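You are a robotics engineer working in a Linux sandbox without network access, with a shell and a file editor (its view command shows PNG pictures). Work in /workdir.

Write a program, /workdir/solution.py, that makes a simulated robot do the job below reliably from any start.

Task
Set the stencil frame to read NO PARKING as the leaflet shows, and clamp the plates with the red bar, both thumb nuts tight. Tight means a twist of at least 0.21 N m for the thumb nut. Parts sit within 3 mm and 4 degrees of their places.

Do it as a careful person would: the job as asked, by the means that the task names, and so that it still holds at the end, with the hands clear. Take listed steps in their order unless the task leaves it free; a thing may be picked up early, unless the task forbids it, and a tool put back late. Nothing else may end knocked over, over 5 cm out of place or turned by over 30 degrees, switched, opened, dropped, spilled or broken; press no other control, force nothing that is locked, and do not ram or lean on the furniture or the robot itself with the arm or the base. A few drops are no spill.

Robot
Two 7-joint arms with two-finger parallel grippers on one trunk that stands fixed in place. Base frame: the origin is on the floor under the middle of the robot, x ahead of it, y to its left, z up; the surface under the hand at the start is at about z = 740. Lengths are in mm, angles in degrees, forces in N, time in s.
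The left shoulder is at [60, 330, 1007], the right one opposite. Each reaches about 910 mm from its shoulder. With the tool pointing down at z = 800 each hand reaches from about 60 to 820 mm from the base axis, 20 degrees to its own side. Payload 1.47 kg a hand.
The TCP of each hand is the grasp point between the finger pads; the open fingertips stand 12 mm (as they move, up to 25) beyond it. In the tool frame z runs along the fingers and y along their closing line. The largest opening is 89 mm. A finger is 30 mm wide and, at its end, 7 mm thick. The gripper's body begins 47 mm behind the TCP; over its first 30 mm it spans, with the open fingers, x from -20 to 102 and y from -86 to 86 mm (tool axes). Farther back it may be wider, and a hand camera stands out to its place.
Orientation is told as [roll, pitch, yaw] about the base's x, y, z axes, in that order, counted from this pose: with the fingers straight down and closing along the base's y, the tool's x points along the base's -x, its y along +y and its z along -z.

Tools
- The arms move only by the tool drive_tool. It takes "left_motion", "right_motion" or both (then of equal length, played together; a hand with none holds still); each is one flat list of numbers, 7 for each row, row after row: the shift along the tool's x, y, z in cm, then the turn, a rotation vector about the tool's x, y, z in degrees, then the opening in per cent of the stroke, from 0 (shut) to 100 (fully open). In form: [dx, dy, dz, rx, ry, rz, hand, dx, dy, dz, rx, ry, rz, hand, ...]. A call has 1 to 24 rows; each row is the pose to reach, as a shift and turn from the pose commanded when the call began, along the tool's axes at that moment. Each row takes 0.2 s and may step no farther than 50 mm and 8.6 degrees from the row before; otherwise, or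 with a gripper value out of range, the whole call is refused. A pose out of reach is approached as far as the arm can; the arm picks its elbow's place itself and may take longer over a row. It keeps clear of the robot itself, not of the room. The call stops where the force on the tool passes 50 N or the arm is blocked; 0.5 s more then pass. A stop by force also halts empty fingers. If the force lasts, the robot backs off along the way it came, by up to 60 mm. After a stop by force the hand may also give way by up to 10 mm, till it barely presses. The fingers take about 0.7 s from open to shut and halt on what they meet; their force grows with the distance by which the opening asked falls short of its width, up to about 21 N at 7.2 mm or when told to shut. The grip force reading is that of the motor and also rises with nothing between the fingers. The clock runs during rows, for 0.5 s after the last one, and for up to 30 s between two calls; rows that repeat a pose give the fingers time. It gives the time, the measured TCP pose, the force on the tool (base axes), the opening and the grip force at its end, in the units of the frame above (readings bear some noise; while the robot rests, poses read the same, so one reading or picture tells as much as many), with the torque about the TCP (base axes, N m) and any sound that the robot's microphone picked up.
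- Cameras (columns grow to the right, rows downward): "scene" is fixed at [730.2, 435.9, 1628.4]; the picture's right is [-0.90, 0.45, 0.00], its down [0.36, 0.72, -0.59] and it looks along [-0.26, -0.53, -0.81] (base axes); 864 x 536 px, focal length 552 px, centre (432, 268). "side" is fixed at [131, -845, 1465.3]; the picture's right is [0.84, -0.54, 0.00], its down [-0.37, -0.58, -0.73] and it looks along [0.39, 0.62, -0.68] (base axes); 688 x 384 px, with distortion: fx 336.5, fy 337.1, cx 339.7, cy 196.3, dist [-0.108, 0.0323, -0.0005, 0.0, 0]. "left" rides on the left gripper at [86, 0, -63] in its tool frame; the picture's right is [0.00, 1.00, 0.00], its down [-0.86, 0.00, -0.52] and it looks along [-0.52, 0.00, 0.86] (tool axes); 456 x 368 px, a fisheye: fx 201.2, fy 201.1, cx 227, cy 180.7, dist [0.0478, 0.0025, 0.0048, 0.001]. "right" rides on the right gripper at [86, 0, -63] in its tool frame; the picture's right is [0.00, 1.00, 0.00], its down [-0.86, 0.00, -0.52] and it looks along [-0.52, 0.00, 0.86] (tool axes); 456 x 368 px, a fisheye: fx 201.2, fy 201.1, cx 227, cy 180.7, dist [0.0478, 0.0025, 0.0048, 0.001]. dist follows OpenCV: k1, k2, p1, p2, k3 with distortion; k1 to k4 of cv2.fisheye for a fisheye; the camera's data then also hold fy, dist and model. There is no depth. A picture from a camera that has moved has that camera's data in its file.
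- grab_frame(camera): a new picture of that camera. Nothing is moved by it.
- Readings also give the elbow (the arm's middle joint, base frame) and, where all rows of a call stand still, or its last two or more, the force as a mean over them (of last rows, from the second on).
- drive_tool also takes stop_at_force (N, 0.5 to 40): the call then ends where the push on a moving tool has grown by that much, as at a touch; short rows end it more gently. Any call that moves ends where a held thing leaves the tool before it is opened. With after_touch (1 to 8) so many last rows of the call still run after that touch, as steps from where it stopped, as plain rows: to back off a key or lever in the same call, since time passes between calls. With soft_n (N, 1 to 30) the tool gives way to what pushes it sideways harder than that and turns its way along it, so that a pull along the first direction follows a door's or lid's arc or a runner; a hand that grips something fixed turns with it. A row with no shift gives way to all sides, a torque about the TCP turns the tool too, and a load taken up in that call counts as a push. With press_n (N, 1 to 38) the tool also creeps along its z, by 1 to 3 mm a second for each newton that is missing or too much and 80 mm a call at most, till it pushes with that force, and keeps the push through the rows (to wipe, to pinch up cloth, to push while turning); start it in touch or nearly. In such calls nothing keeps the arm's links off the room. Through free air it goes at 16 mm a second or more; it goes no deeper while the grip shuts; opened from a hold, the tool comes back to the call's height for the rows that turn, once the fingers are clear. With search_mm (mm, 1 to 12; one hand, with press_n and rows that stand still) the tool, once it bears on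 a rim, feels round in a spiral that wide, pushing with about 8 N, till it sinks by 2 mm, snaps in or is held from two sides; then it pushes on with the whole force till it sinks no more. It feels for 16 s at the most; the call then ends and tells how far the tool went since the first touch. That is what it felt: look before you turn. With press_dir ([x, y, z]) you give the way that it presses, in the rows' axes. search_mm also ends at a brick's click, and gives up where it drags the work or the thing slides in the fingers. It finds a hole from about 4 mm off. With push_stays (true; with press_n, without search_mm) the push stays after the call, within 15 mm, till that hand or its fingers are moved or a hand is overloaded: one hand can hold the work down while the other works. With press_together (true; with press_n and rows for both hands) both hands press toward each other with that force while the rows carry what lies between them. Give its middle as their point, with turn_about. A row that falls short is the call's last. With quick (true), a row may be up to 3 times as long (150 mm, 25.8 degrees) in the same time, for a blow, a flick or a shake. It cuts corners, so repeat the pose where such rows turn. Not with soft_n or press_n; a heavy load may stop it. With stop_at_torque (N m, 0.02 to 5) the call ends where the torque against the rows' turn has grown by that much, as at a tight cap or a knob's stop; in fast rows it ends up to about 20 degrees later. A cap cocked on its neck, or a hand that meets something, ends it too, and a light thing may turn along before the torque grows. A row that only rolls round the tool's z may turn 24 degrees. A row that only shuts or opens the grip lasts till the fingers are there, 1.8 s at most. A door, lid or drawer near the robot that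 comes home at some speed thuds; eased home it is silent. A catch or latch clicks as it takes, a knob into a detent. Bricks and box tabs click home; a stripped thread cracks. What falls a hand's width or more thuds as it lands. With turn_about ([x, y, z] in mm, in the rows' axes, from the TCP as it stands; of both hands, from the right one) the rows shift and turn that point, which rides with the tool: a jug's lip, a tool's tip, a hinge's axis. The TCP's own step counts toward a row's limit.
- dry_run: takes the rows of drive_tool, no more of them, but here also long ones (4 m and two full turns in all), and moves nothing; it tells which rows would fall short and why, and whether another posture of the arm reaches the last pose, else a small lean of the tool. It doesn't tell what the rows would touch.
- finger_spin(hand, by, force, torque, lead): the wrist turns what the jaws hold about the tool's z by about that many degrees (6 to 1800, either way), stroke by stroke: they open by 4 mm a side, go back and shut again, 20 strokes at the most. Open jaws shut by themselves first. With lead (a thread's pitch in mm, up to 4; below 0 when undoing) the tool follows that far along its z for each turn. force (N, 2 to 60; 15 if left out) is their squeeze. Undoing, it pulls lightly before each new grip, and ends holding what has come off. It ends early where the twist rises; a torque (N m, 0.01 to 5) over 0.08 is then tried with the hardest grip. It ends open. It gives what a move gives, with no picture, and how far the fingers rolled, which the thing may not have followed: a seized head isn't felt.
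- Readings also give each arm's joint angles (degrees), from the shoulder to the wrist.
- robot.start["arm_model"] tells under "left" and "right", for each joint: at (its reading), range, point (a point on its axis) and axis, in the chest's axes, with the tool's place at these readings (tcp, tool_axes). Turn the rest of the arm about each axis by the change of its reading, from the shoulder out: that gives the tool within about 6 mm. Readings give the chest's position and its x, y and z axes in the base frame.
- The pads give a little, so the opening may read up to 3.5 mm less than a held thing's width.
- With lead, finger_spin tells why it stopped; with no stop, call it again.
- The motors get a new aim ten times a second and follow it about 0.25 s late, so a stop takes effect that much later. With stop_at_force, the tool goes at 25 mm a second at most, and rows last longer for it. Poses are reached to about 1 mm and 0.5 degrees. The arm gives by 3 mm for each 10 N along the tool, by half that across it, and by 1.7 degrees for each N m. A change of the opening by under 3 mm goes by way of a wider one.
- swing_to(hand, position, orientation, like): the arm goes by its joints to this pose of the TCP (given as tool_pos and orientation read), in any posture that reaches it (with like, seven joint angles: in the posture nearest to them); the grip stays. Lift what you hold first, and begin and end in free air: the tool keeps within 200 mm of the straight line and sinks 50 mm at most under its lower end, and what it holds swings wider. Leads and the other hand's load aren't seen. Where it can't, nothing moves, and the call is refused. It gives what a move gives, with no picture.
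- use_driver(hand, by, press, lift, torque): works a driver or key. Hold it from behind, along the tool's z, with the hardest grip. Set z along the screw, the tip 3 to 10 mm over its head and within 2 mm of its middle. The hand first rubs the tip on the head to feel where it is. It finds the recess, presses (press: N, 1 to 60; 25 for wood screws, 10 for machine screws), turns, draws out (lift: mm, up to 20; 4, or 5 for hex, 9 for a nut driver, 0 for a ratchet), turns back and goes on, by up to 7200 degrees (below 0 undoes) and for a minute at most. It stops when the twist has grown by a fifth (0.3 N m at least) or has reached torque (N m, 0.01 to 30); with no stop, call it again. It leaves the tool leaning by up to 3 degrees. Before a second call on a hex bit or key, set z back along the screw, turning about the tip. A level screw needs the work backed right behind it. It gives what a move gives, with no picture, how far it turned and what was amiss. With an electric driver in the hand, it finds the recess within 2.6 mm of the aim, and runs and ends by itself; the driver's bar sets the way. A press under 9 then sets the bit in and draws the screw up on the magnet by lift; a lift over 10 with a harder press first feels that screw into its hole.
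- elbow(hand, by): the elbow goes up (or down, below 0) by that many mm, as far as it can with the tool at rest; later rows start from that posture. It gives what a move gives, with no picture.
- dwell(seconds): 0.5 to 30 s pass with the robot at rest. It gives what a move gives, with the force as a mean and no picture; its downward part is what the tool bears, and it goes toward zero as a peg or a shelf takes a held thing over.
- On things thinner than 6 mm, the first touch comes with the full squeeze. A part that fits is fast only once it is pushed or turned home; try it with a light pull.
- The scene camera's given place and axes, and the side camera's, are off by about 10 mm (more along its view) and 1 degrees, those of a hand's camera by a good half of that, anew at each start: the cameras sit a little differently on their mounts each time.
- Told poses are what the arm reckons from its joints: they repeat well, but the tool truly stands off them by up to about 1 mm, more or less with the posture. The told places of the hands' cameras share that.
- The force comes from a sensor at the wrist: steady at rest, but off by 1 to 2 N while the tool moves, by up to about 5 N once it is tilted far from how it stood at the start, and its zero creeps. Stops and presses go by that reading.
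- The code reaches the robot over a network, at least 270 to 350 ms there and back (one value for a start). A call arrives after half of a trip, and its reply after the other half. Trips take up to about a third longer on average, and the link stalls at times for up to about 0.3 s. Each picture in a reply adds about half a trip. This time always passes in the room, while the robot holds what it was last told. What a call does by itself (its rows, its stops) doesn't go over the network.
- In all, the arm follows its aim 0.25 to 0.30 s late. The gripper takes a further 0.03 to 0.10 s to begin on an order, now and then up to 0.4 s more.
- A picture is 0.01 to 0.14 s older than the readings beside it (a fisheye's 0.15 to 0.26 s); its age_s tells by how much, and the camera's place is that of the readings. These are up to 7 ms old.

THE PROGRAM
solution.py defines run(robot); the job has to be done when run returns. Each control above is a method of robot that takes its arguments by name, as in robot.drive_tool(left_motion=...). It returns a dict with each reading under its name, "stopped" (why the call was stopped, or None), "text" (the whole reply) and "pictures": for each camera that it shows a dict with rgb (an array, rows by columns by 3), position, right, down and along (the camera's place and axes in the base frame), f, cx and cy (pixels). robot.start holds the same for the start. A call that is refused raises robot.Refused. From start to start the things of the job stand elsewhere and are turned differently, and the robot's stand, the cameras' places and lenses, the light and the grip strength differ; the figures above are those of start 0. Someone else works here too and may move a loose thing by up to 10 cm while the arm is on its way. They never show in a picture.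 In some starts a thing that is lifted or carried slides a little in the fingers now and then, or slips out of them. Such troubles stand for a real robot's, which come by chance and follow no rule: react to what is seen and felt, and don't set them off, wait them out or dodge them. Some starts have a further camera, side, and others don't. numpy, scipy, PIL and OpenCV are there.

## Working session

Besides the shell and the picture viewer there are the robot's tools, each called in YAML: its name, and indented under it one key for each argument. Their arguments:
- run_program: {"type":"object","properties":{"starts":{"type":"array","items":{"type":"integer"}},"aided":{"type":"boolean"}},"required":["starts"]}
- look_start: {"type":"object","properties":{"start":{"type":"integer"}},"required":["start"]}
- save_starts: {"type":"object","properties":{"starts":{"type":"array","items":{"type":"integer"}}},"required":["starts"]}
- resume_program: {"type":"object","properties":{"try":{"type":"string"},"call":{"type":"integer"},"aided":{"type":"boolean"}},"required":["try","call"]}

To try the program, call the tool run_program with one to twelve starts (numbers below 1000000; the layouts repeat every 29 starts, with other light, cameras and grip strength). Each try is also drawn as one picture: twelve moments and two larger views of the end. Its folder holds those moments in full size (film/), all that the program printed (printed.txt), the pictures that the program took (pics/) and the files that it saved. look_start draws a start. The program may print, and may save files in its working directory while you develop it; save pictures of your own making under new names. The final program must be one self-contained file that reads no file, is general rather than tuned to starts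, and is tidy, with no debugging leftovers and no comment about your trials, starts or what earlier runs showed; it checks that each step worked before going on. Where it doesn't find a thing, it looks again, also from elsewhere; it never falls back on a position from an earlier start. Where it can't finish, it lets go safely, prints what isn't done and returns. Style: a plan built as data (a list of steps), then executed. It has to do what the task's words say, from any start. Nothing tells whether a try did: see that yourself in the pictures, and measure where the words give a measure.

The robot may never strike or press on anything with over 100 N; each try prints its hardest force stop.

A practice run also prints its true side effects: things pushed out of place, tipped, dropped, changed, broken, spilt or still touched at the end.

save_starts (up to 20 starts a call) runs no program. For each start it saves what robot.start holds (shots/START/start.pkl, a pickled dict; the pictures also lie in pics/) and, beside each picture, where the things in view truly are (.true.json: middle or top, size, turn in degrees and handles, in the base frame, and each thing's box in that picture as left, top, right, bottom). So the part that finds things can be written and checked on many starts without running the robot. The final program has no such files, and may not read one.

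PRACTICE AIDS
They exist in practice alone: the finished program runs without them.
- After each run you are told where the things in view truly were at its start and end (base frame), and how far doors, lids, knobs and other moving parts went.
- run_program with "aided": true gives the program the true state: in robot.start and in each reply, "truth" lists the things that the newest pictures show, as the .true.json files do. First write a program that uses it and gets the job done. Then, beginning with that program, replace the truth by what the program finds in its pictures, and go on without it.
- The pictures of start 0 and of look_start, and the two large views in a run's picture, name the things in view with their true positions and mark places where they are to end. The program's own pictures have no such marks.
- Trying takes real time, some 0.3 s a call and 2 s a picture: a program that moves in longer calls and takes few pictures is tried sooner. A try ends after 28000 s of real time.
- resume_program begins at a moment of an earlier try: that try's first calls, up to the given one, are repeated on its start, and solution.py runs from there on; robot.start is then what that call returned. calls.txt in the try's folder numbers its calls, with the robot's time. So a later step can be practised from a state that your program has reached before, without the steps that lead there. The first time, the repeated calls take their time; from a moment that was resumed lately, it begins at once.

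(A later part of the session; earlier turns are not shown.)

View /workdir/v/a.png

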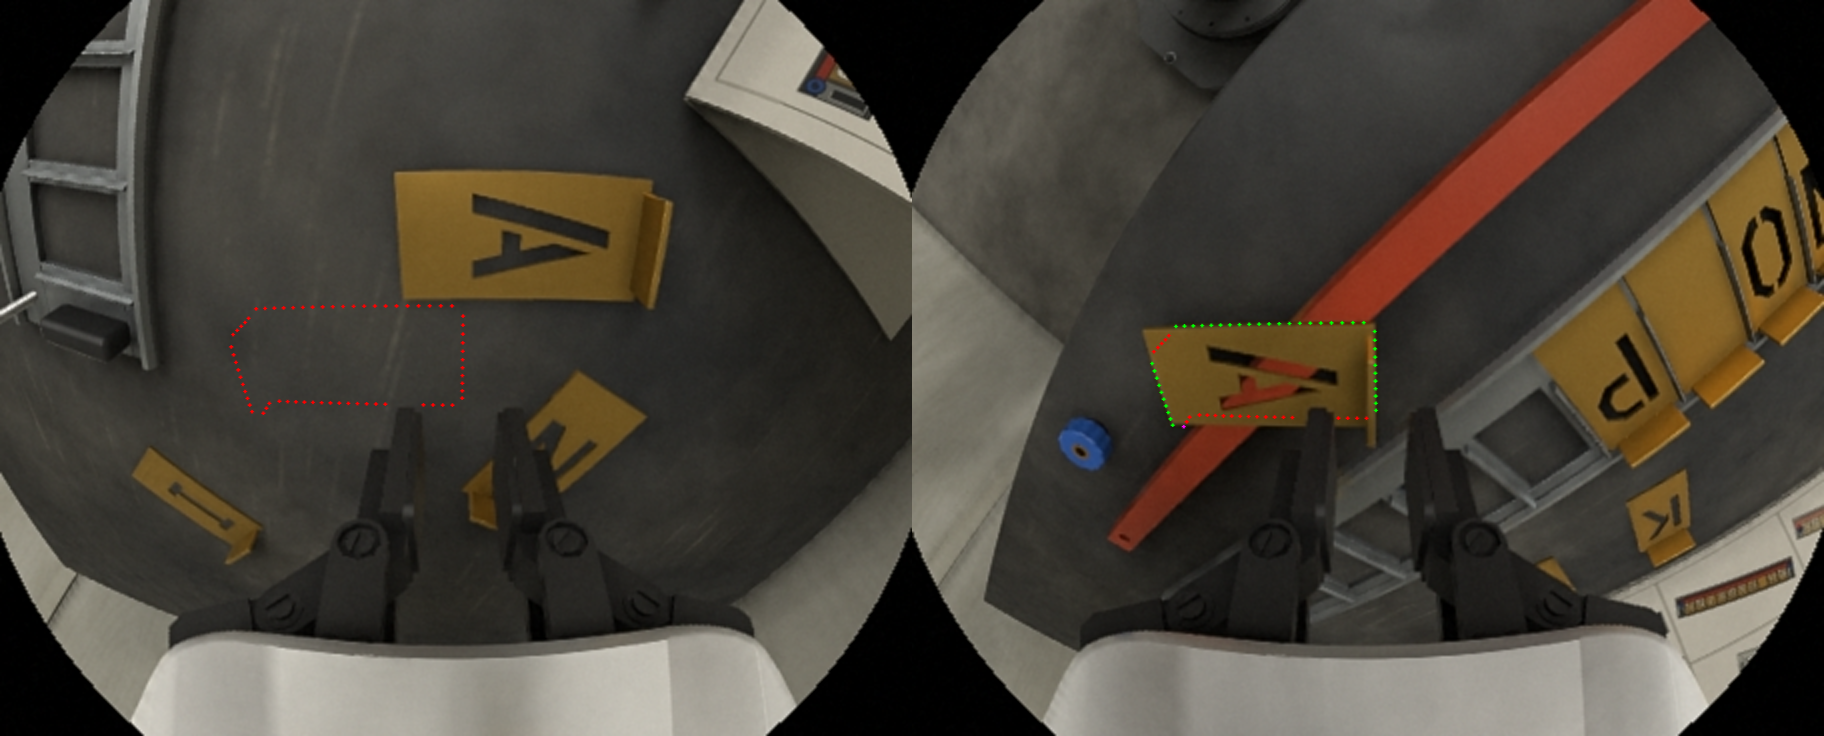

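```bash
cd /workdir && wc -l src/*.py && cat src/c_job.py
```

```text
  525 src/a_see.py
  236 src/b_move.py
  531 src/c_job.py
 1292 total


# ----------------------------------------------------------------------------------------- the job

HOVER = 45.0
TRIES = 6
BAR_SEAT = pose((0, STUD_Y, POCKET_FLOOR + SHEET))
NUT_SEAT_HEIGHT = TABLE + 23.0
SNUG, TIGHT = 0.1, 0.3  # N m
NUDGES = [(0, 0, 0), (1.4, -0.4, 0), (-1.4, -0.4, 0), (0, -1.3, 0), (0, 0, 0)]  # to find a plate's pocket

# How far a fitted part may seem off, along and about x, y and z: seen from close by, and from higher up.
SEATED = (2.5, 2.5, 4.0, 2.5, 4.5, 2.5)
ROUGHLY_SEATED = (2.8, 2.3, 6.5, 5.0, 6.0, 2.5)

# Places to look from: ahead of the frame, to the arm's own side of it, height, winding of the wrist.
NEAR_LOOKOUTS = [(20, 270, 260, 35), (10, 70, 190, 80), (-10, 240, 140, 180), (10, 380, 190, 270)]
FAR_LOOKOUTS = [(130, 420, 200, 35), (30, 60, 200, 35), (0, 430, 200, 270), (-60, 300, 200, 180)]


@dataclass
class Grasp:
    hold: np.ndarray  # the tool's pose in the part's axes
    opening: float
    lean: float
    slack: tuple  # how far the part may slide in the fingers
    direct: bool  # whether the part can be fitted in this grasp, not only fetched


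def grasp_at(point, yaw, lean, opening, slack, direct=True):
    """A grasp with the lowest corners of the fingertips level with this point of the part."""
    sine = np.sin(np.radians(lean))
    tips = pose(point, (0, 0, yaw)) @ pose((-8 * sine, 0, 13 * abs(sine)))
    hold = tips @ pose(turn=(0, lean, 0)) @ DOWN @ pose((0, 0, -fingertip(0)))
    return Grasp(hold, opening, abs(lean), slack, direct)


LEANS = range(-25, 46, 5)  # a positive lean raises the camera
GRASPS = {
    PLATE: [grasp_at((0, TAB_Y, 8), yaw, lean, 22, (5, 0.5, 5, 0.5, 8, 0.3)) for yaw in (0, 180) for lean in LEANS]
    + [grasp_at((0, TAB_Y, 4), yaw, lean, 52, (0.5, 5, 5, 8, 0.5, 3), False) for yaw in (90, 270) for lean in LEANS],
    NUT: [grasp_at((0, 0, 5), yaw, lean, 42, (3, 3, 0.3, 1, 1, 0.1), not lean)
          for yaw in range(0, 360, 15) for lean in (0, -20, 20)],
}
BAR_GRASPS = {side: [grasp_at((-side * x, 0, 7), 90 - side * 90, lean, 34, (10, 3, 1, 1, 0.3, 1))
                     for x in range(125, 246, 15) for lean in range(-20, 21, 10)] for side in (-1, 1)}


def rightwards(bar):
    """Of the two poses that describe how the bar lies, the one whose x points to the robot's right."""
    return bar if bar[1, 0] < 0 else bar @ pose(turn=(0, 0, 180))


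def seated(found, goal, tolerance=SEATED):
    return found.support > 0.6 and np.all(np.abs(offset(goal, found.pose)) < tolerance)


def spanning(left, right):
    """The pose of the bar with its holes at these points."""
    along = unit(right - left)
    across = unit(np.cross((0, 0, 1), along))
    result = pose((left + right) / 2)
    result[:3, :3] = np.c_[along, across, np.cross(along, across)]
    return result


class Job:
    def __init__(self, robot):
        self.hands = Hands(robot)
        self.arms = self.hands.arms
        self.frame = None
        self.leaflet = None
        self.loose = []
        self.fitted = {}
        self.sources = {}  # where each loaded hand stood as it took its part

    # ---- what stands where

    def screens(self, *but):
        """The (pose, boxes) pairs of all that may hide a part or stand in a finger's way."""
        parts = [part for part in [*self.loose, *self.fitted.values()] if part not in but]
        return [(part.pose, part.shape.boxes) for part in parts]

    def fixed_screens(self):
        fitted = [(part.pose, part.shape.boxes) for part in self.fitted.values()]
        return [(self.leaflet, LEAFLET.boxes), (self.frame, FRAME.screens), *fitted]

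    def other(self, arm):
        return next(other for other in self.arms if other is not arm)

    def arm_for(self, where):
        """The arm on whose side of the frame's middle this place lies."""
        return max(self.arms, key=lambda arm: arm.side * (where[1, 3] - self.frame[1, 3]))

    def tall_things(self, arm):
        things = [(self.other(arm).pose, [((-60, 105), (-75, 75), (-330, 25))])]
        if self.leaflet is not None:
            things.append((self.leaflet, [((-215, 215), (0, 300), (-175, 0))]))
        return things

    def lookout(self, arm, ahead, aside, height, winding):
        x, y, _ = self.frame[:3, 3]
        return arm.upright((max(x, 410) + ahead, y + arm.side * aside, TABLE + height), winding)

    def facing_frame(self, arm, place):
        """The upright tool pose at this place that has the camera most nearly over the frame."""
        mark = self.frame @ pose((0.97 * placed(inv(self.frame), place)[0], 50, 0))
        tools = [arm.upright(place, winding) for winding in range(35, 330, 5)]
        return min(tools, key=lambda tool: apart(tool @ CAMERA_MOUNT, mark))

    def park(self, arm):
        place = arm.upright((390, self.frame[1, 3] / 2 + arm.side * 500, TABLE + 170), 120)
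        if apart(arm.pose, place) > 10:
            self.hands.travel(arm, place, self.tall_things(arm))

    def go(self, arm, target, load=()):
        other = self.other(arm)
        if min(other.side * (other.pose[1, 3] - where[1, 3]) for where in (arm.pose, target)) < 380:
            self.park(other)
        self.hands.travel(arm, target, self.tall_things(arm), load)

    def notice(self, views, near=None):
        """Enter the loose parts that these views show."""
        screens = self.fixed_screens()
        found = find_plates(views, screens, near) + find_nuts(views, screens, near)
        if "bar" not in self.fitted and not any(part.name == "bar" for part in self.loose):
            found += find_bar(views, screens)
        for part in found:
            def same(other):
                return other.shape is part.shape and apart(other.pose, part.pose) < 20
            if not any(map(same, self.fitted.values())):
                self.loose = [other for other in self.loose if not same(other)] + [part]

    def seek(self, name):
        """The loose parts of this name; looks round if none is known."""
        lookouts = [(arm, place) for places in (FAR_LOOKOUTS, NEAR_LOOKOUTS) for arm in self.arms for place in places]
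        views = []
        while not any(part.name == name for part in self.loose):
            require(lookouts, "the part is nowhere to be seen")
            arm, place = lookouts.pop(0)
            arm.grip = FULL_OPENING
            self.go(arm, self.lookout(arm, *place))
            views.append(self.hands.look(arm))
            self.notice(views)
        return [part for part in self.loose if part.name == name]

    def look_round(self, arm, near):
        """Look from higher up at a place where a part has gone missing."""
        azimuth, distance = arm.stance(near @ DOWN)[:2]
        winding = np.clip(arm.stance(arm.pose)[3], 35, 325)
        places = [arm.pose_at(azimuth, reach, TABLE + 170, winding) for reach in np.arange(np.clip(distance, 300, 640), 280, -20)]
        arm.grip = FULL_OPENING
        free = [place for place in places if clearance(place, hand_balls(arm.grip), self.tall_things(arm)) > 20]
        self.go(arm, free[0] if free else places[-1])
        self.notice([self.hands.look(arm)], near)

    def frame_in(self, view, screens):
        """The frame's pose as this view shows it; takes note if the frame has shifted."""
        found = fit(FRAME, self.frame, [view], (3, 3, 0.7, 0.15, 0.15, 0.5), 4, screens)
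        if found.support < 0.5:
            filled = [index for index in range(len(TEXT)) if index in self.fitted]
            found = find_frame(view, LYING, self.frame, filled, screens)
            require(found.support > 0.5, "the frame is not where it was")
        shift = on_table(*found.pose[:2, 3], yaw_of(found.pose)) @ inv(self.frame)
        if apart(shift @ view.camera, view.camera) > 2:
            self.frame = shift @ self.frame
            for part in self.fitted.values():
                part.pose = shift @ part.pose
        return found.pose

    # ---- picking and carrying

    def awkwardness(self, arm, grasp, where, obstacles):
        """How badly the hand stands when it holds a part at this pose; infinite if it cannot."""
        tool, balls = where @ grasp.hold, hand_balls(grasp.opening)
        if not (arm.reaches(tool) and arm.reaches(raised(tool, HOVER))):
            return np.inf
        room = clearance(tool, balls, self.tall_things(arm)[1:])
        if room <= 0:
            return np.inf
        stretch, winding = arm.stretch(tool), arm.stance(tool)[3]
        excesses = [0.3 * (stretch - 600), 0.2 * (190 - stretch), 0.2 * (abs(winding - 180) - 120), 0.5 * (30 - room),
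                    8 * (5 - clearance(tool, balls, obstacles)), 0.03 * arm.side * (self.frame[1, 3] - tool[1, 3])]
        return 0.4 * grasp.lean + sum(max(0.0, excess) for excess in excesses)

    def best_way(self, part, start, goal, direct=True):
        """The easiest way to bring a part from one pose to another: cost, arm, grasp and last pose."""
        obstacles = self.screens(part) + [(self.frame, FRAME.boxes)]
        facing = {arm: self.facing_frame(arm, goal[:3, 3]) for arm in self.arms}
        ways = [(np.inf, None, None, goal)]
        for arm, grasp in product(self.arms, GRASPS[part.shape]):
            cost = self.awkwardness(arm, grasp, start, obstacles) if grasp.direct or not direct else np.inf
            if cost < np.inf:
                end = goal
                if part.shape is NUT:
                    end = pose(goal[:3, 3], (0, 0, yaw_of(facing[arm]) - yaw_of(grasp.hold)))
                cost += self.awkwardness(arm, grasp, end, [] if direct else obstacles)
                windings = [arm.stance(tool)[3] for tool in (arm.pose, start @ grasp.hold, end @ grasp.hold)]
                ways.append((cost + 0.01 * np.abs(np.diff(windings)).sum(), arm, grasp, end))
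        return min(ways, key=lambda way: way[0])

    def best_stopover(self, part, goal):
        """The easiest way to a free spot on the table from which the part can be taken on to its goal."""
        obstacles = self.screens(part) + [(self.frame, FRAME.boxes)] + self.tall_things(self.arms[0])[1:]
        footprint = np.array([(0, 0, 0, norm(corners(part.shape.boxes)[:, :2], axis=1).max())])
        steps = product(range(-120, 241, 20), range(-450, 451, 30))
        spots = [on_table(*(self.frame[:2, 3] + step), 0) for step in steps]
        spots = [spot for spot in spots if clearance(spot, footprint, obstacles) > 12]
        shoulders = [pose(self.arm_for(where).shoulder) for where in (part.pose, goal)]
        spots.sort(key=lambda spot: max(520, *(apart(spot, shoulder) for shoulder in shoulders))
                   + 0.1 * apart(spot, part.pose))
        ways = [(np.inf, None, None, goal)]
        for spot, yaw in product(spots[:12:2], range(0, 360, 45)):
            cost, arm, grasp, stop = self.best_way(part, part.pose, spot @ pose(turn=(0, 0, yaw)), direct=False)
            if cost < min(way[0] for way in ways):
                ways.append((cost + self.best_way(part, stop, goal)[0], arm, grasp, stop))
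        return min(ways, key=lambda way: way[0])

    def confirm(self, part, views):
        """Measure a loose part from close by; gives whether it is the same and about where it was."""
        screens, former = self.fixed_screens(), (part.name, part.pose)
        if part.shape is PLATE:
            found = identify_plate(part.pose, views, screens)
        else:
            fitted = fit_loose(part.shape, part.pose, views, screens)
            found = Part(part.name, part.shape, fitted.pose) if fitted.support > 0.55 else None
        if found is None:
            self.loose.remove(part)
            self.look_round(views[0].arm, part.pose)
            return False
        part.name, part.pose = found.name, found.pose
        return part.name == former[0] and norm(offset(former[1], part.pose)) < 12

    def take(self, targets):
        """Sink onto these grasps, shut the fingers and lift."""
        require(not self.hands.lower(targets, step=5), "the fingers met something")
        self.hands.set_grip(targets, 0)
        require(all(arm.holds_something() for arm in targets), "the fingers closed on nothing")
        self.sources = {arm: arm.pose for arm in targets}
        self.hands.lift(targets, HOVER)

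    def pick(self, arm, part, grasp):
        """Take a loose part and lift it; gives its pose in the tool's axes."""
        arm.grip = grasp.opening
        self.go(arm, raised(part.pose @ grasp.hold, HOVER))
        require(self.confirm(part, [self.hands.look(arm)]), "the part does not lie where it was seen")
        self.take({arm: part.pose @ grasp.hold})
        held = inv(self.sources[arm]) @ part.pose
        held[1, 3] = inv(grasp.hold)[1, 3]
        return held

    def carry(self, arm, part, grasp, held, goal):
        """Bring the held part over a pose; gives a view from there and how the part now sits."""
        try:
            self.go(arm, raised(goal, HOVER) @ inv(held), placed(held, corners(part.shape.boxes)))
        finally:
            part.pose = on_table(*(arm.pose @ held)[:2, 3], yaw_of(arm.pose @ held))
        view = self.hands.look(arm)
        found = best_of(fit(part.shape, view.tool @ held, [view], grasp.slack, span, self.screens(part))
                        for span in (3, 6, 12))
        require(found.support > 0.5, "the part is no longer in the fingers")
        return view, inv(view.tool) @ found.pose

    def let_go(self, arms, opening):
        self.hands.set_grip(arms, opening)
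        self.sources = {}
        self.hands.lift(arms, HOVER)

    def fetch(self, name, goal):
        """Pick a part up in a grasp that suits its goal, moving it closer first if there is none."""
        part = max(self.seek(name), key=lambda part: self.arm_for(goal).side * part.pose[1, 3])
        cost, arm, grasp, end = self.best_way(part, part.pose, goal)
        if cost > 30:
            detour, helper, first_grasp, stop = self.best_stopover(part, goal)
            if detour + 15 < cost:
                _, held = self.carry(helper, part, first_grasp, self.pick(helper, part, first_grasp), stop)
                self.hands.move({helper: raised(stop, 10) @ inv(held)})
                self.hands.lower({helper: raised(stop, -3) @ inv(held)})
                self.let_go([helper], first_grasp.opening)
                cost, arm, grasp, end = self.best_way(part, part.pose, goal)
        require(arm, "no hand can take the part where it lies")
        return arm, part, grasp, self.pick(arm, part, grasp), end

    def bring_back(self):
        """Bring the held part back over the place where it was taken."""
        targets = {arm: raised(source, HOVER) for arm, source in self.sources.items()}
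        self.hands.lift(targets, max(2, *(target[2, 3] - arm.pose[2, 3] for arm, target in targets.items())))
        if len(targets) == 1:
            self.go(*targets.popitem())
        else:
            self.hands.move(targets, step=15)

    def recover(self):
        """Set down whatever the hands hold, where it came from if they can, and raise them."""
        if self.sources and all(arm.holds_something() for arm in self.sources):
            with suppress(Trouble):
                self.bring_back()
        self.sources = {}
        loaded = [arm for arm in self.arms if arm.holds_something()]
        if loaded:
            self.hands.lower({arm: raised(arm.pose, TABLE + fingertip(0) + 3 - arm.pose[2, 3]) for arm in loaded})
            self.hands.set_grip(loaded, max(arm.opening for arm in loaded) + 14)
        for arm in self.arms:
            if arm.pose[2, 3] < TABLE + 85:
                self.hands.lift([arm], TABLE + 90 - arm.pose[2, 3])

    # ---- the steps

    def locate_frame(self):
        for x, y, winding in ((430, 300, 35), (430, 200, 90), (380, 420, 60)):
            fits = []
            for arm in self.arms:
                self.hands.swing(arm, arm.upright((x, arm.side * y, TABLE + 260), winding))
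            for arm in self.arms:
                fits.append(find_frame(self.hands.look(arm), UNCALIBRATED))
            if min(found.support for found in fits) > 0.5 and norm(offset(fits[0].pose, fits[1].pose)) < 45:
                middle = between(fits[0].pose, fits[1].pose, 0.5)
                self.frame = on_table(*middle[:2, 3], yaw_of(middle))
                return
        raise Trouble("the frame is nowhere to be seen")

    def survey(self):
        views, frames = [], []
        for arm in self.arms:
            sightings = []
            self.park(self.other(arm))
            for lookout in NEAR_LOOKOUTS:
                self.hands.swing(arm, self.lookout(arm, *lookout))
                views.append(self.hands.look(arm))
                guesses = [self.frame @ pose(shift) for shift in product(range(-20, 21, 10), (-12, 0, 12), [0])]
                found = best_of(fit(FRAME, guess, views[-1:], UNCALIBRATED, 8) for guess in guesses)
                if found.support > 0.55 and apart(found.pose, self.frame) < 35:
                    sightings.append((views[-1], found.pose))
            require(len(sightings) >= 3, "the frame shows too seldom")
            frames.append(calibrate(arm, sightings))
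            self.frame = between(frames[0], frames[-1], 0.5)
        leaflet = find_leaflet(views)
        require(leaflet.support > 0.4, "the leaflet is nowhere to be seen")
        self.leaflet = leaflet.pose
        self.notice(views)

    def set_plate(self, index):
        arm, plate, grasp, held, goal = self.fetch(TEXT[index], self.frame @ pocket(index))
        beside = [goal @ pose((shift, 0, 0)) for shift in (45, 30, 15) if held[0, 0] < 0]
        beside = [where for where in beside if arm.reaches(raised(where, HOVER) @ inv(held))]
        view, held = self.carry(arm, plate, grasp, held, [*beside, goal][0])
        goal = self.frame_in(view, self.screens(plate) + [(view.tool @ held, PLATE.boxes)]) @ pocket(index)
        plate.pose = goal
        self.hands.move({arm: raised(goal, 38) @ inv(held)})
        for nudge in NUDGES:
            seat = goal @ pose(nudge) @ inv(held)
            self.hands.move({arm: raised(seat, 10)}, step=10)
            self.hands.lower({arm: raised(seat, -3)})
            if arm.pose[2, 3] < seat[2, 3] + 4.2:
                break
        self.let_go([arm], 14)

        found = fit_loose(PLATE, goal, [self.hands.look(arm)], self.fixed_screens(), 4)
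        plate.pose = found.pose
        require(seated(found, goal), "the plate does not lie in its pocket")
        self.loose.remove(plate)
        self.fitted[index] = plate

    def check_text(self):
        """Read the plates in the frame, and set again those that are amiss."""
        for index in range(len(TEXT)):
            if index not in self.fitted:
                self.set_plate(index)
        for half in (range(5), range(5, 10)):
            middle = self.frame @ pocket(half[2]) @ pose((0, -70, 110))
            arm = self.arm_for(middle)
            arm.grip = FULL_OPENING
            self.go(arm, self.facing_frame(arm, middle[:3, 3]))
            view = self.hands.look(arm)
            frame = self.frame_in(view, self.screens())
            for index in half:
                plate, goal = self.fitted.pop(index), frame @ pocket(index)
                found = fit_loose(PLATE, goal, [view], self.fixed_screens(), 4)
                letter, _ = read_letter(found.pose, [view], self.fixed_screens())
                if seated(found, goal, ROUGHLY_SEATED) and letter == TEXT[index]:
                    self.fitted[index] = plate
                else:
                    self.loose.append(plate)
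        require(len(self.fitted) == len(TEXT), "a plate is amiss")

    def pick_bar(self, bar):
        """Both hands take the bar, each with its camera over one hole; gives their poses in its axes."""
        bar.pose, goal = rightwards(bar.pose), rightwards(self.frame @ BAR_SEAT)
        obstacles = self.screens(bar) + [(self.frame, FRAME.boxes)]
        grasps, views = {}, []
        for arm in self.arms:
            costs = [self.awkwardness(arm, grasp, bar.pose, obstacles) + self.awkwardness(arm, grasp, goal, [])
                     + 0.1 * abs(abs((grasp.hold @ CAMERA_MOUNT)[0, 3]) - STUD_X) for grasp in BAR_GRASPS[arm.side]]
            require(min(costs) < np.inf, "the bar is out of reach")
            grasps[arm] = BAR_GRASPS[arm.side][np.argmin(costs)]
        for arm in sorted(self.arms, key=lambda arm: arm.side * (arm.pose[1, 3] - self.frame[1, 3])):
            arm.grip = grasps[arm].opening
            self.hands.travel(arm, raised(bar.pose @ grasps[arm].hold, HOVER), self.tall_things(arm))
            views.append(self.hands.look(arm))
        require(self.confirm(bar, views), "the bar does not lie where it was seen")
        self.take({arm: bar.pose @ grasp.hold for arm, grasp in grasps.items()})
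        return {arm: inv(bar.pose) @ source for arm, source in self.sources.items()}

    def lay_bar(self):
        bar = self.seek("bar")[0]
        holds = self.pick_bar(bar)
        beside = rightwards(self.frame @ BAR_SEAT @ pose((0, -40, HOVER - 3)))
        way = paced(lambda share: between(raised(bar.pose, HOVER), beside, share), step=25, turn=2)
        self.hands.follow({arm: [where @ hold for where in way] for arm, hold in holds.items()})

        holes, studs = [], []
        for arm in self.arms:
            view = self.hands.look(arm)
            found = fit(BAR, view.tool @ inv(holds[arm]), [view], BAR_GRASPS[arm.side][0].slack)
            require(found.support > 0.5, "the bar is no longer in the fingers")
            frame = self.frame_in(view, self.screens(bar) + [(found.pose, BAR.boxes)])
            holes.append(placed(found.pose, (-arm.side * STUD_X, 0, 0)))
            studs.append(placed(rightwards(frame @ BAR_SEAT), (-arm.side * STUD_X, 0, 0)))
        goal = spanning(*studs)
        seats = {arm: goal @ inv(spanning(*holes)) @ arm.pose for arm in self.arms}

        def over_seats(height):
            return {arm: raised(seat, height) for arm, seat in seats.items()}

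        def gap():
            return max(arm.pose[2, 3] - seat[2, 3] for arm, seat in seats.items())

        self.hands.move(over_seats(42), step=15)
        self.hands.move(over_seats(35))
        self.hands.lower(over_seats(-3), force=8)
        if gap() > 20:
            self.hands.wiggle(self.arms, 3.5)
            self.hands.lower(over_seats(-3), force=8)
        require(gap() < 20, "the bar does not go over the studs")
        self.let_go(self.arms, 32)

        found = fit_loose(BAR, goal, [self.hands.look(arm) for arm in self.arms], [], 4)
        bar.pose = found.pose
        require(seated(found, goal), "the bar does not lie on the plates")
        self.loose.remove(bar)
        self.fitted["bar"] = bar

    def set_nut(self, side):
        arm, nut, grasp, held, goal = self.fetch("nut", self.frame @ stud(side))
        view, held = self.carry(arm, nut, grasp, held, raised(goal, -20))
        goal[:3, 3] = (self.frame_in(view, self.screens(nut) + [(view.tool @ held, NUT.boxes)]) @ stud(side))[:3, 3]
        self.hands.move({arm: raised(goal, 5) @ inv(held)}, step=10)
        self.hands.lower({arm: raised(goal, -8) @ inv(held)}, step=1)
        if offset(goal, arm.pose @ held)[2] > -3:
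            self.hands.feel_in(arm, 4)
        require(offset(goal, arm.pose @ held)[2] < -3, "the nut does not go on the stud")
        nut.pose = arm.pose @ held
        self.hands.spin(arm, 450, SNUG)
        self.let_go([arm], grasp.opening)
        self.loose.remove(nut)
        self.sight_nut(arm, nut, side)
        self.fitted["nut", side] = nut

    def sight_nut(self, arm, nut, side):
        """Measure a nut on its stud; gives the tool pose in which to turn it."""
        grasp = GRASPS[NUT][0]
        arm.grip = grasp.opening
        self.go(arm, raised(self.facing_frame(arm, (nut.pose @ grasp.hold)[:3, 3]), 25))
        view = self.hands.look(arm)
        x, y, _ = (self.frame_in(view, self.screens()) @ stud(side))[:3, 3]
        found = fit(NUT, pose((x, y, nut.pose[2, 3])), [view], (0.3, 0.3, 10, 0.3, 0.3, 0.1))
        require(found.support > 0.6 and norm(found.pose[:2, 3] - (x, y)) < 3, "the nut is not on its stud")
        nut.pose = pose(found.pose[:3, 3])
        return self.facing_frame(arm, (nut.pose @ grasp.hold)[:3, 3])

    def turn_nut(self, side, torque, play=-np.inf):
        """Screw a nut down till it takes this torque, or has only this much play over the bar."""
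        nut, resists = self.fitted["nut", side], False
        arm = self.arm_for(nut.pose)
        for _ in range(6):
            tool = self.sight_nut(arm, nut, side)
            gap = nut.pose[2, 3] - NUT_SEAT_HEIGHT
            if resists or gap < play + 0.5:
                require(gap < 2, "the nut binds above the bar")
                return
            require(not self.hands.lower({arm: tool}, step=5), "the fingers met something")
            resists = self.hands.spin(arm, min(900, 360 * (gap - play) / THREAD_PITCH), torque)
            self.hands.lift([arm], 25)
        raise Trouble("the nut does not go down")

    def withdraw(self):
        for arm in self.arms:
            self.hands.lift([arm], 40)
            self.park(arm)


# The studs stand beyond the plates, so a nut that bears alone would lever the bar's other end up.
PLAN = [
    ("find the frame", Job.locate_frame),
    ("find the parts", Job.survey),
    *((f"set plate {index + 1}, '{letter}'", Job.set_plate, index) for index, letter in enumerate(TEXT)),
    ("check the text", Job.check_text),
    ("lay the bar over the studs", Job.lay_bar),
    ("set the first nut on its stud", Job.set_nut, -1),
    ("run the first nut down", Job.turn_nut, -1, SNUG, 0.7),
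    ("set the second nut on its stud", Job.set_nut, 1),
    ("run the second nut down", Job.turn_nut, 1, SNUG),
    ("tighten the first nut", Job.turn_nut, -1, TIGHT),
    ("tighten the second nut", Job.turn_nut, 1, TIGHT),
    ("check that the first nut is still tight", Job.turn_nut, -1, TIGHT),
    ("take the hands away", Job.withdraw),
]


def carry_out(job, title, action, *arguments):
    """Try a step till it works; gives whether it did."""
    for _ in range(TRIES):
        try:
            action(job, *arguments)
            return True
        except Trouble as trouble:
            print(f"{title}: {trouble}")
        try:
            job.recover()
        except Trouble as trouble:
            print(f"letting go: {trouble}")
    return False


def run(robot):
    job = Job(robot)
    for number, step in enumerate(PLAN):
        if not carry_out(job, *step):
            print("Not done:", "; ".join(title for title, *_ in PLAN[number:]))
            return
    print(f"The frame reads {TEXT} and is clamped.")
```

```bash
cd /workdir && cat src/b_move.py
```

```text
def calibrate(arm, sightings):
    """Set the arm's camera mount so that all (view, frame pose) pairs show one frame on the table."""
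    marks = corners([((-50, 100, 190, 280), (-45, 45), (POCKET_FLOOR,))])
    marks[:, 0] *= np.sign(arm.side * sightings[0][1][1, 0])
    seen = [(view.tool, unit(placed(inv(view.camera) @ frame, marks))) for view, frame in sightings]

    def misses(values):
        mount, frame = CAMERA_MOUNT @ pose(values[:3], values[3:6]), on_table(*values[6:])
        gaps = [200 * (unit(placed(inv(tool @ mount) @ frame, marks)) - sights) for tool, sights in seen]
        return np.r_[np.ravel(gaps), values[:6] / (20, 20, 20, 2, 2, 2)]

    first = sightings[0][1]
    solved = least_squares(misses, np.r_[np.zeros(6), first[:2, 3], yaw_of(first)], loss="soft_l1")
    require(np.percentile(np.abs(solved.fun), 90) < 1.5, "the pictures of the frame disagree")
    arm.mount = CAMERA_MOUNT @ pose(solved.x[:3], solved.x[3:6])
    return on_table(*solved.x[6:])


# ------------------------------------------------------------------------------------------ moving

DOWN = pose(turn=(0, 180, 0))
FULL_OPENING = 88.9
WRIST_BEHIND, WRIST_ASIDE = 246.7, 76.0
STRETCH_RANGE = (135.0, 638.0)
WINDING_RANGE = (25.0, 335.0)
ROWS_PER_CALL = 24
TOUCH = 4.0


class Trouble(Exception):
    """A step did not go as it should."""


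def require(condition, complaint):
    if not condition:
        raise Trouble(complaint)


def hand_balls(opening):
    """The hand as balls (x, y, z, radius) in the tool's axes."""
    tip, half = fingertip(opening), opening / 2
    balls = [(84, 0, -68, 24), (50, 0, -90, 30), (0, 0, -140, 65), (0, 0, -WRIST_BEHIND, 70)]
    for side in (-1, 1):
        balls += [(x, side * (half + 3.5), tip - 3.5, 3.5) for x in (-11, -4, 4, 11)]
        balls += [(0, side * (half + 6), tip - 32, 16), (0, side * (half + 22), -38, 26), (0, side * 35, -88, 42)]
    return np.array(balls)


def clearance(where, balls, obstacles):
    """The least gap between balls that ride with a pose and the boxes of (pose, boxes) pairs."""
    gap = np.inf
    for origin, boxes in obstacles:
        centres = placed(inv(origin) @ where, balls[:, :3])[:, None]
        low, high = np.moveaxis(np.array(boxes, float), 2, 0)
        gap = min(gap, np.min(norm(centres - np.clip(centres, low, high), axis=2) - balls[:, 3:]))
    return gap


def paced(curve, step=42.0, turn=7.6):
    """One pose for each row along curve(0) to curve(1), starting and ending gently."""
    shares = np.linspace(0, 1, 121)
    poses = [curve(share) for share in shares]
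    steps = np.array([offset(a, b) for a, b in zip(poses, poses[1:])])
    effort = np.r_[0, np.cumsum(np.maximum(norm(steps[:, :3], axis=1) / step, norm(steps[:, 3:], axis=1) / turn))]
    speeds = np.r_[0.5, np.ones(int(effort[-1])), 0.5]
    return [curve(share) for share in np.interp(np.cumsum(speeds) / speeds.sum() * effort[-1], effort, shares)]


class Arm:
    """What is known of one arm, and what it can reach.

    A stance is a tool pose as: azimuth about the shoulder, distance from it, height, winding of the
    wrist, and lean as a rotation vector. Moves between stances keep the joints within their ranges."""

    def __init__(self, name, side, start):
        self.name, self.side = name, side
        self.shoulder = np.array(start["chest position"]) + np.array([60, side * 330, 0]) @ start["chest axes"]
        self.mount = CAMERA_MOUNT
        self.read(start)
        self.aim, self.grip = self.pose, self.opening

    def read(self, reply):
        turn = Rotation.from_euler("xyz", reply[f"{self.name}_orientation"], degrees=True)
        self.pose = pose(reply[f"{self.name}_tool_pos"], turn.as_rotvec(degrees=True)) @ DOWN
        self.opening = reply[f"{self.name}_opening"]
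        self.joints = reply[f"{self.name}_joint angles"]

    def holds_something(self):
        return self.grip == 0 and self.opening > 1

    def rows(self, path):
        hand = min(100, 100 * self.grip / FULL_OPENING)
        return np.ravel([[*offset(self.aim, where) / (10, 10, 10, 1, 1, 1), hand] for where in path]).tolist()

    def reckon_aim(self, path, stopped):
        """Keep track of the commanded pose, drawing it to the measured one so that it cannot drift."""
        aims = path[-1:]
        if stopped:
            aims = [between(a, b, share) for a, b in zip([self.aim, *path], path) for share in np.linspace(0, 1, 21)]
        aim = min(aims, key=lambda where: norm(offset(where, self.pose)))
        self.aim = between(aim, self.pose, 0.15) if norm(offset(aim, self.pose)) < 4 else self.pose

    def stance(self, where):
        x, y, _ = where[:3, 3] - self.shoulder
        azimuth = np.degrees(np.arctan2(y, x))
        yaw = np.degrees(np.arctan2(-where[0, 1], where[1, 1]))
        lean = offset(pose(turn=(0, 0, yaw)), where @ DOWN)[3:]
        return np.r_[azimuth, np.hypot(x, y), where[2, 3], self.side * (yaw - azimuth) % 360, lean]

    def pose_at(self, azimuth, distance, height, winding, *lean):
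        x, y = self.shoulder[:2] + distance * pose(turn=(0, 0, azimuth))[:2, 0]
        return pose((x, y, height), (0, 0, azimuth + self.side * winding)) @ pose(turn=lean or (0, 0, 0)) @ DOWN

    def upright(self, place, winding):
        return self.pose_at(*self.stance(pose(place) @ DOWN)[:3], winding)

    def stretch(self, where):
        """How far the wrist stands from the shoulder with the tool at this pose."""
        x, y, z = placed(inv(where), self.shoulder)
        return np.hypot(z + WRIST_BEHIND, np.hypot(x, y) - WRIST_ASIDE)

    def reaches(self, where):
        return (STRETCH_RANGE[0] < self.stretch(where) < STRETCH_RANGE[1]
                and WINDING_RANGE[0] < self.stance(where)[3] < WINDING_RANGE[1])


class Hands:
    """The robot's two arms, and the calls that move them."""

    def __init__(self, robot):
        self.robot = robot
        self.arms = [Arm("left", 1, robot.start), Arm("right", -1, robot.start)]

    def call(self, control, **arguments):
        try:
            reply = getattr(self.robot, control)(**arguments)
        except self.robot.Refused as refusal:
            raise Trouble(f"{control} was refused: {refusal}") from refusal
        for arm in self.arms:
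            arm.read(reply)
        return reply

    def look(self, arm):
        return View(self.robot.grab_frame(camera=arm.name)["pictures"][arm.name], arm)

    def drive(self, paths, **options):
        """Lead each arm through its list of poses, all in step; gives why they stopped, if they did."""
        for first in range(0, max(map(len, paths.values())), ROWS_PER_CALL):
            legs = {arm: path[first:first + ROWS_PER_CALL] for arm, path in paths.items()}
            motions = {f"{arm.name}_motion": arm.rows(leg) for arm, leg in legs.items()}
            stopped = self.call("drive_tool", **motions, **options)["stopped"]
            for arm, leg in legs.items():
                arm.reckon_aim(leg, stopped)
            if stopped:
                return stopped
        return None

    def follow(self, paths):
        """Drive through free air, and check that the arms arrive."""
        stopped = self.drive(paths)
        require(not stopped, f"the move was stopped: {stopped}")
        for arm, path in paths.items():
            require(norm(offset(arm.pose, path[-1])) < 6, f"the {arm.name} arm fell short")

    def move(self, targets, step=25.0):
        """Go straight to nearby poses."""
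        starts = {arm: arm.aim for arm in targets}
        ways = np.array([offset(starts[arm], target) for arm, target in targets.items()])
        count = 1 + int(max(norm(ways[:, :3], axis=1).max() / step, norm(ways[:, 3:], axis=1).max() / 6))
        shares = np.arange(1, count + 1) / count
        self.follow({arm: [between(starts[arm], target, share) for share in shares] for arm, target in targets.items()})

    def lift(self, arms, height):
        self.move({arm: raised(arm.aim, height) for arm in arms}, step=16.0)

    def lower(self, targets, step=2.0, force=TOUCH):
        """Sink plumb onto the targets, slowly; gives whether something was touched on the way."""
        drop = max(arm.pose[2, 3] - target[2, 3] for arm, target in targets.items())
        heights = np.linspace(drop, 0, int(np.clip(drop / step + 2, 2, ROWS_PER_CALL - 1)))
        paths = {arm: [between(arm.aim, raised(target, drop), 0.5)] + [raised(target, height) for height in heights]
                 for arm, target in targets.items()}
        return bool(self.drive(paths, stop_at_force=force))

    def wiggle(self, arms, radius):
        """Go round in a level spiral and back to its middle."""
        spiral = [pose(pose(turn=(0, 0, 1080 * share))[:3, 0] * radius * share) for share in np.linspace(0, 1, 46)]
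        self.drive({arm: [step @ arm.aim for step in spiral] + [arm.aim] * 2 for arm in arms})

    def feel_in(self, arm, radius):
        """Press lightly and feel round till the held thing sinks."""
        self.drive({arm: [arm.aim] * 4}, press_n=8, search_mm=radius)
        arm.aim = arm.pose

    def spin(self, arm, angle, torque):
        """Screw in what is between the fingers; gives whether the twist rose to the torque."""
        reply = self.call("finger_spin", hand=arm.name, by=float(angle), torque=torque, lead=THREAD_PITCH)
        arm.aim, arm.grip = arm.pose, arm.opening
        return "rose to the torque" in (reply["stopped"] or "")

    def set_grip(self, arms, opening):
        for arm in arms:
            arm.grip = opening
        self.drive({arm: [arm.aim] * 2 for arm in arms})

    def swing(self, arm, target):
        """Go by the joints, ending with the elbow up."""
        azimuth, _, _, winding = arm.stance(target)[:4]
        turn = Rotation.from_matrix((target @ DOWN)[:3, :3]).as_euler("xyz", degrees=True)
        reply = self.call("swing_to", hand=arm.name, position=target[:3, 3].tolist(), orientation=turn.tolist(),
                          like=[float(-arm.side * azimuth), 0, 0, 130, 0, 50, float(winding - 180)])
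        arm.reckon_aim([target], reply["stopped"])
        require(not reply["stopped"], f"the swing was stopped: {reply['stopped']}")

    def travel(self, arm, target, obstacles, load=()):
        """Go to a far pose, drawing the hand in on the way as far as the obstacles need."""
        balls = np.vstack([hand_balls(arm.grip), *([*point, 0] for point in load)])
        if abs(np.prod(np.sin(np.radians(arm.joints[1:3])))) > 0.3:  # the elbow has swung aside
            self.call("elbow", hand=arm.name, by=150)
        self.follow({arm: self.route(arm, target, balls, obstacles)})

    @staticmethod
    def route(arm, target, balls, obstacles):
        start, end = arm.stance(arm.aim), arm.stance(target)
        start[3] += 360 * np.round((arm.joints[6] + 180 - start[3]) / 360)
        margin = min(25, *(clearance(where, balls, obstacles) - 3 for where in (arm.pose, target)))
        for rise, limit in product((0, 100, 250), (900, 600, 520, 440, 360, 290)):
            knots = np.array([start, start, end, end])
            knots[1:3, 1] = np.minimum(knots[1:3, 1], limit)
            knots[1:3, 2] += rise
            path = paced(lambda share: arm.pose_at(*(np.interp(3 * share, range(4), column) for column in knots.T)))
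            if all(clearance(where, balls, obstacles) > margin and arm.stretch(where) < STRETCH_RANGE[1] + 4
                   for where in path):
                return path
        raise Trouble(f"there is no free way for the {arm.name} hand")
```

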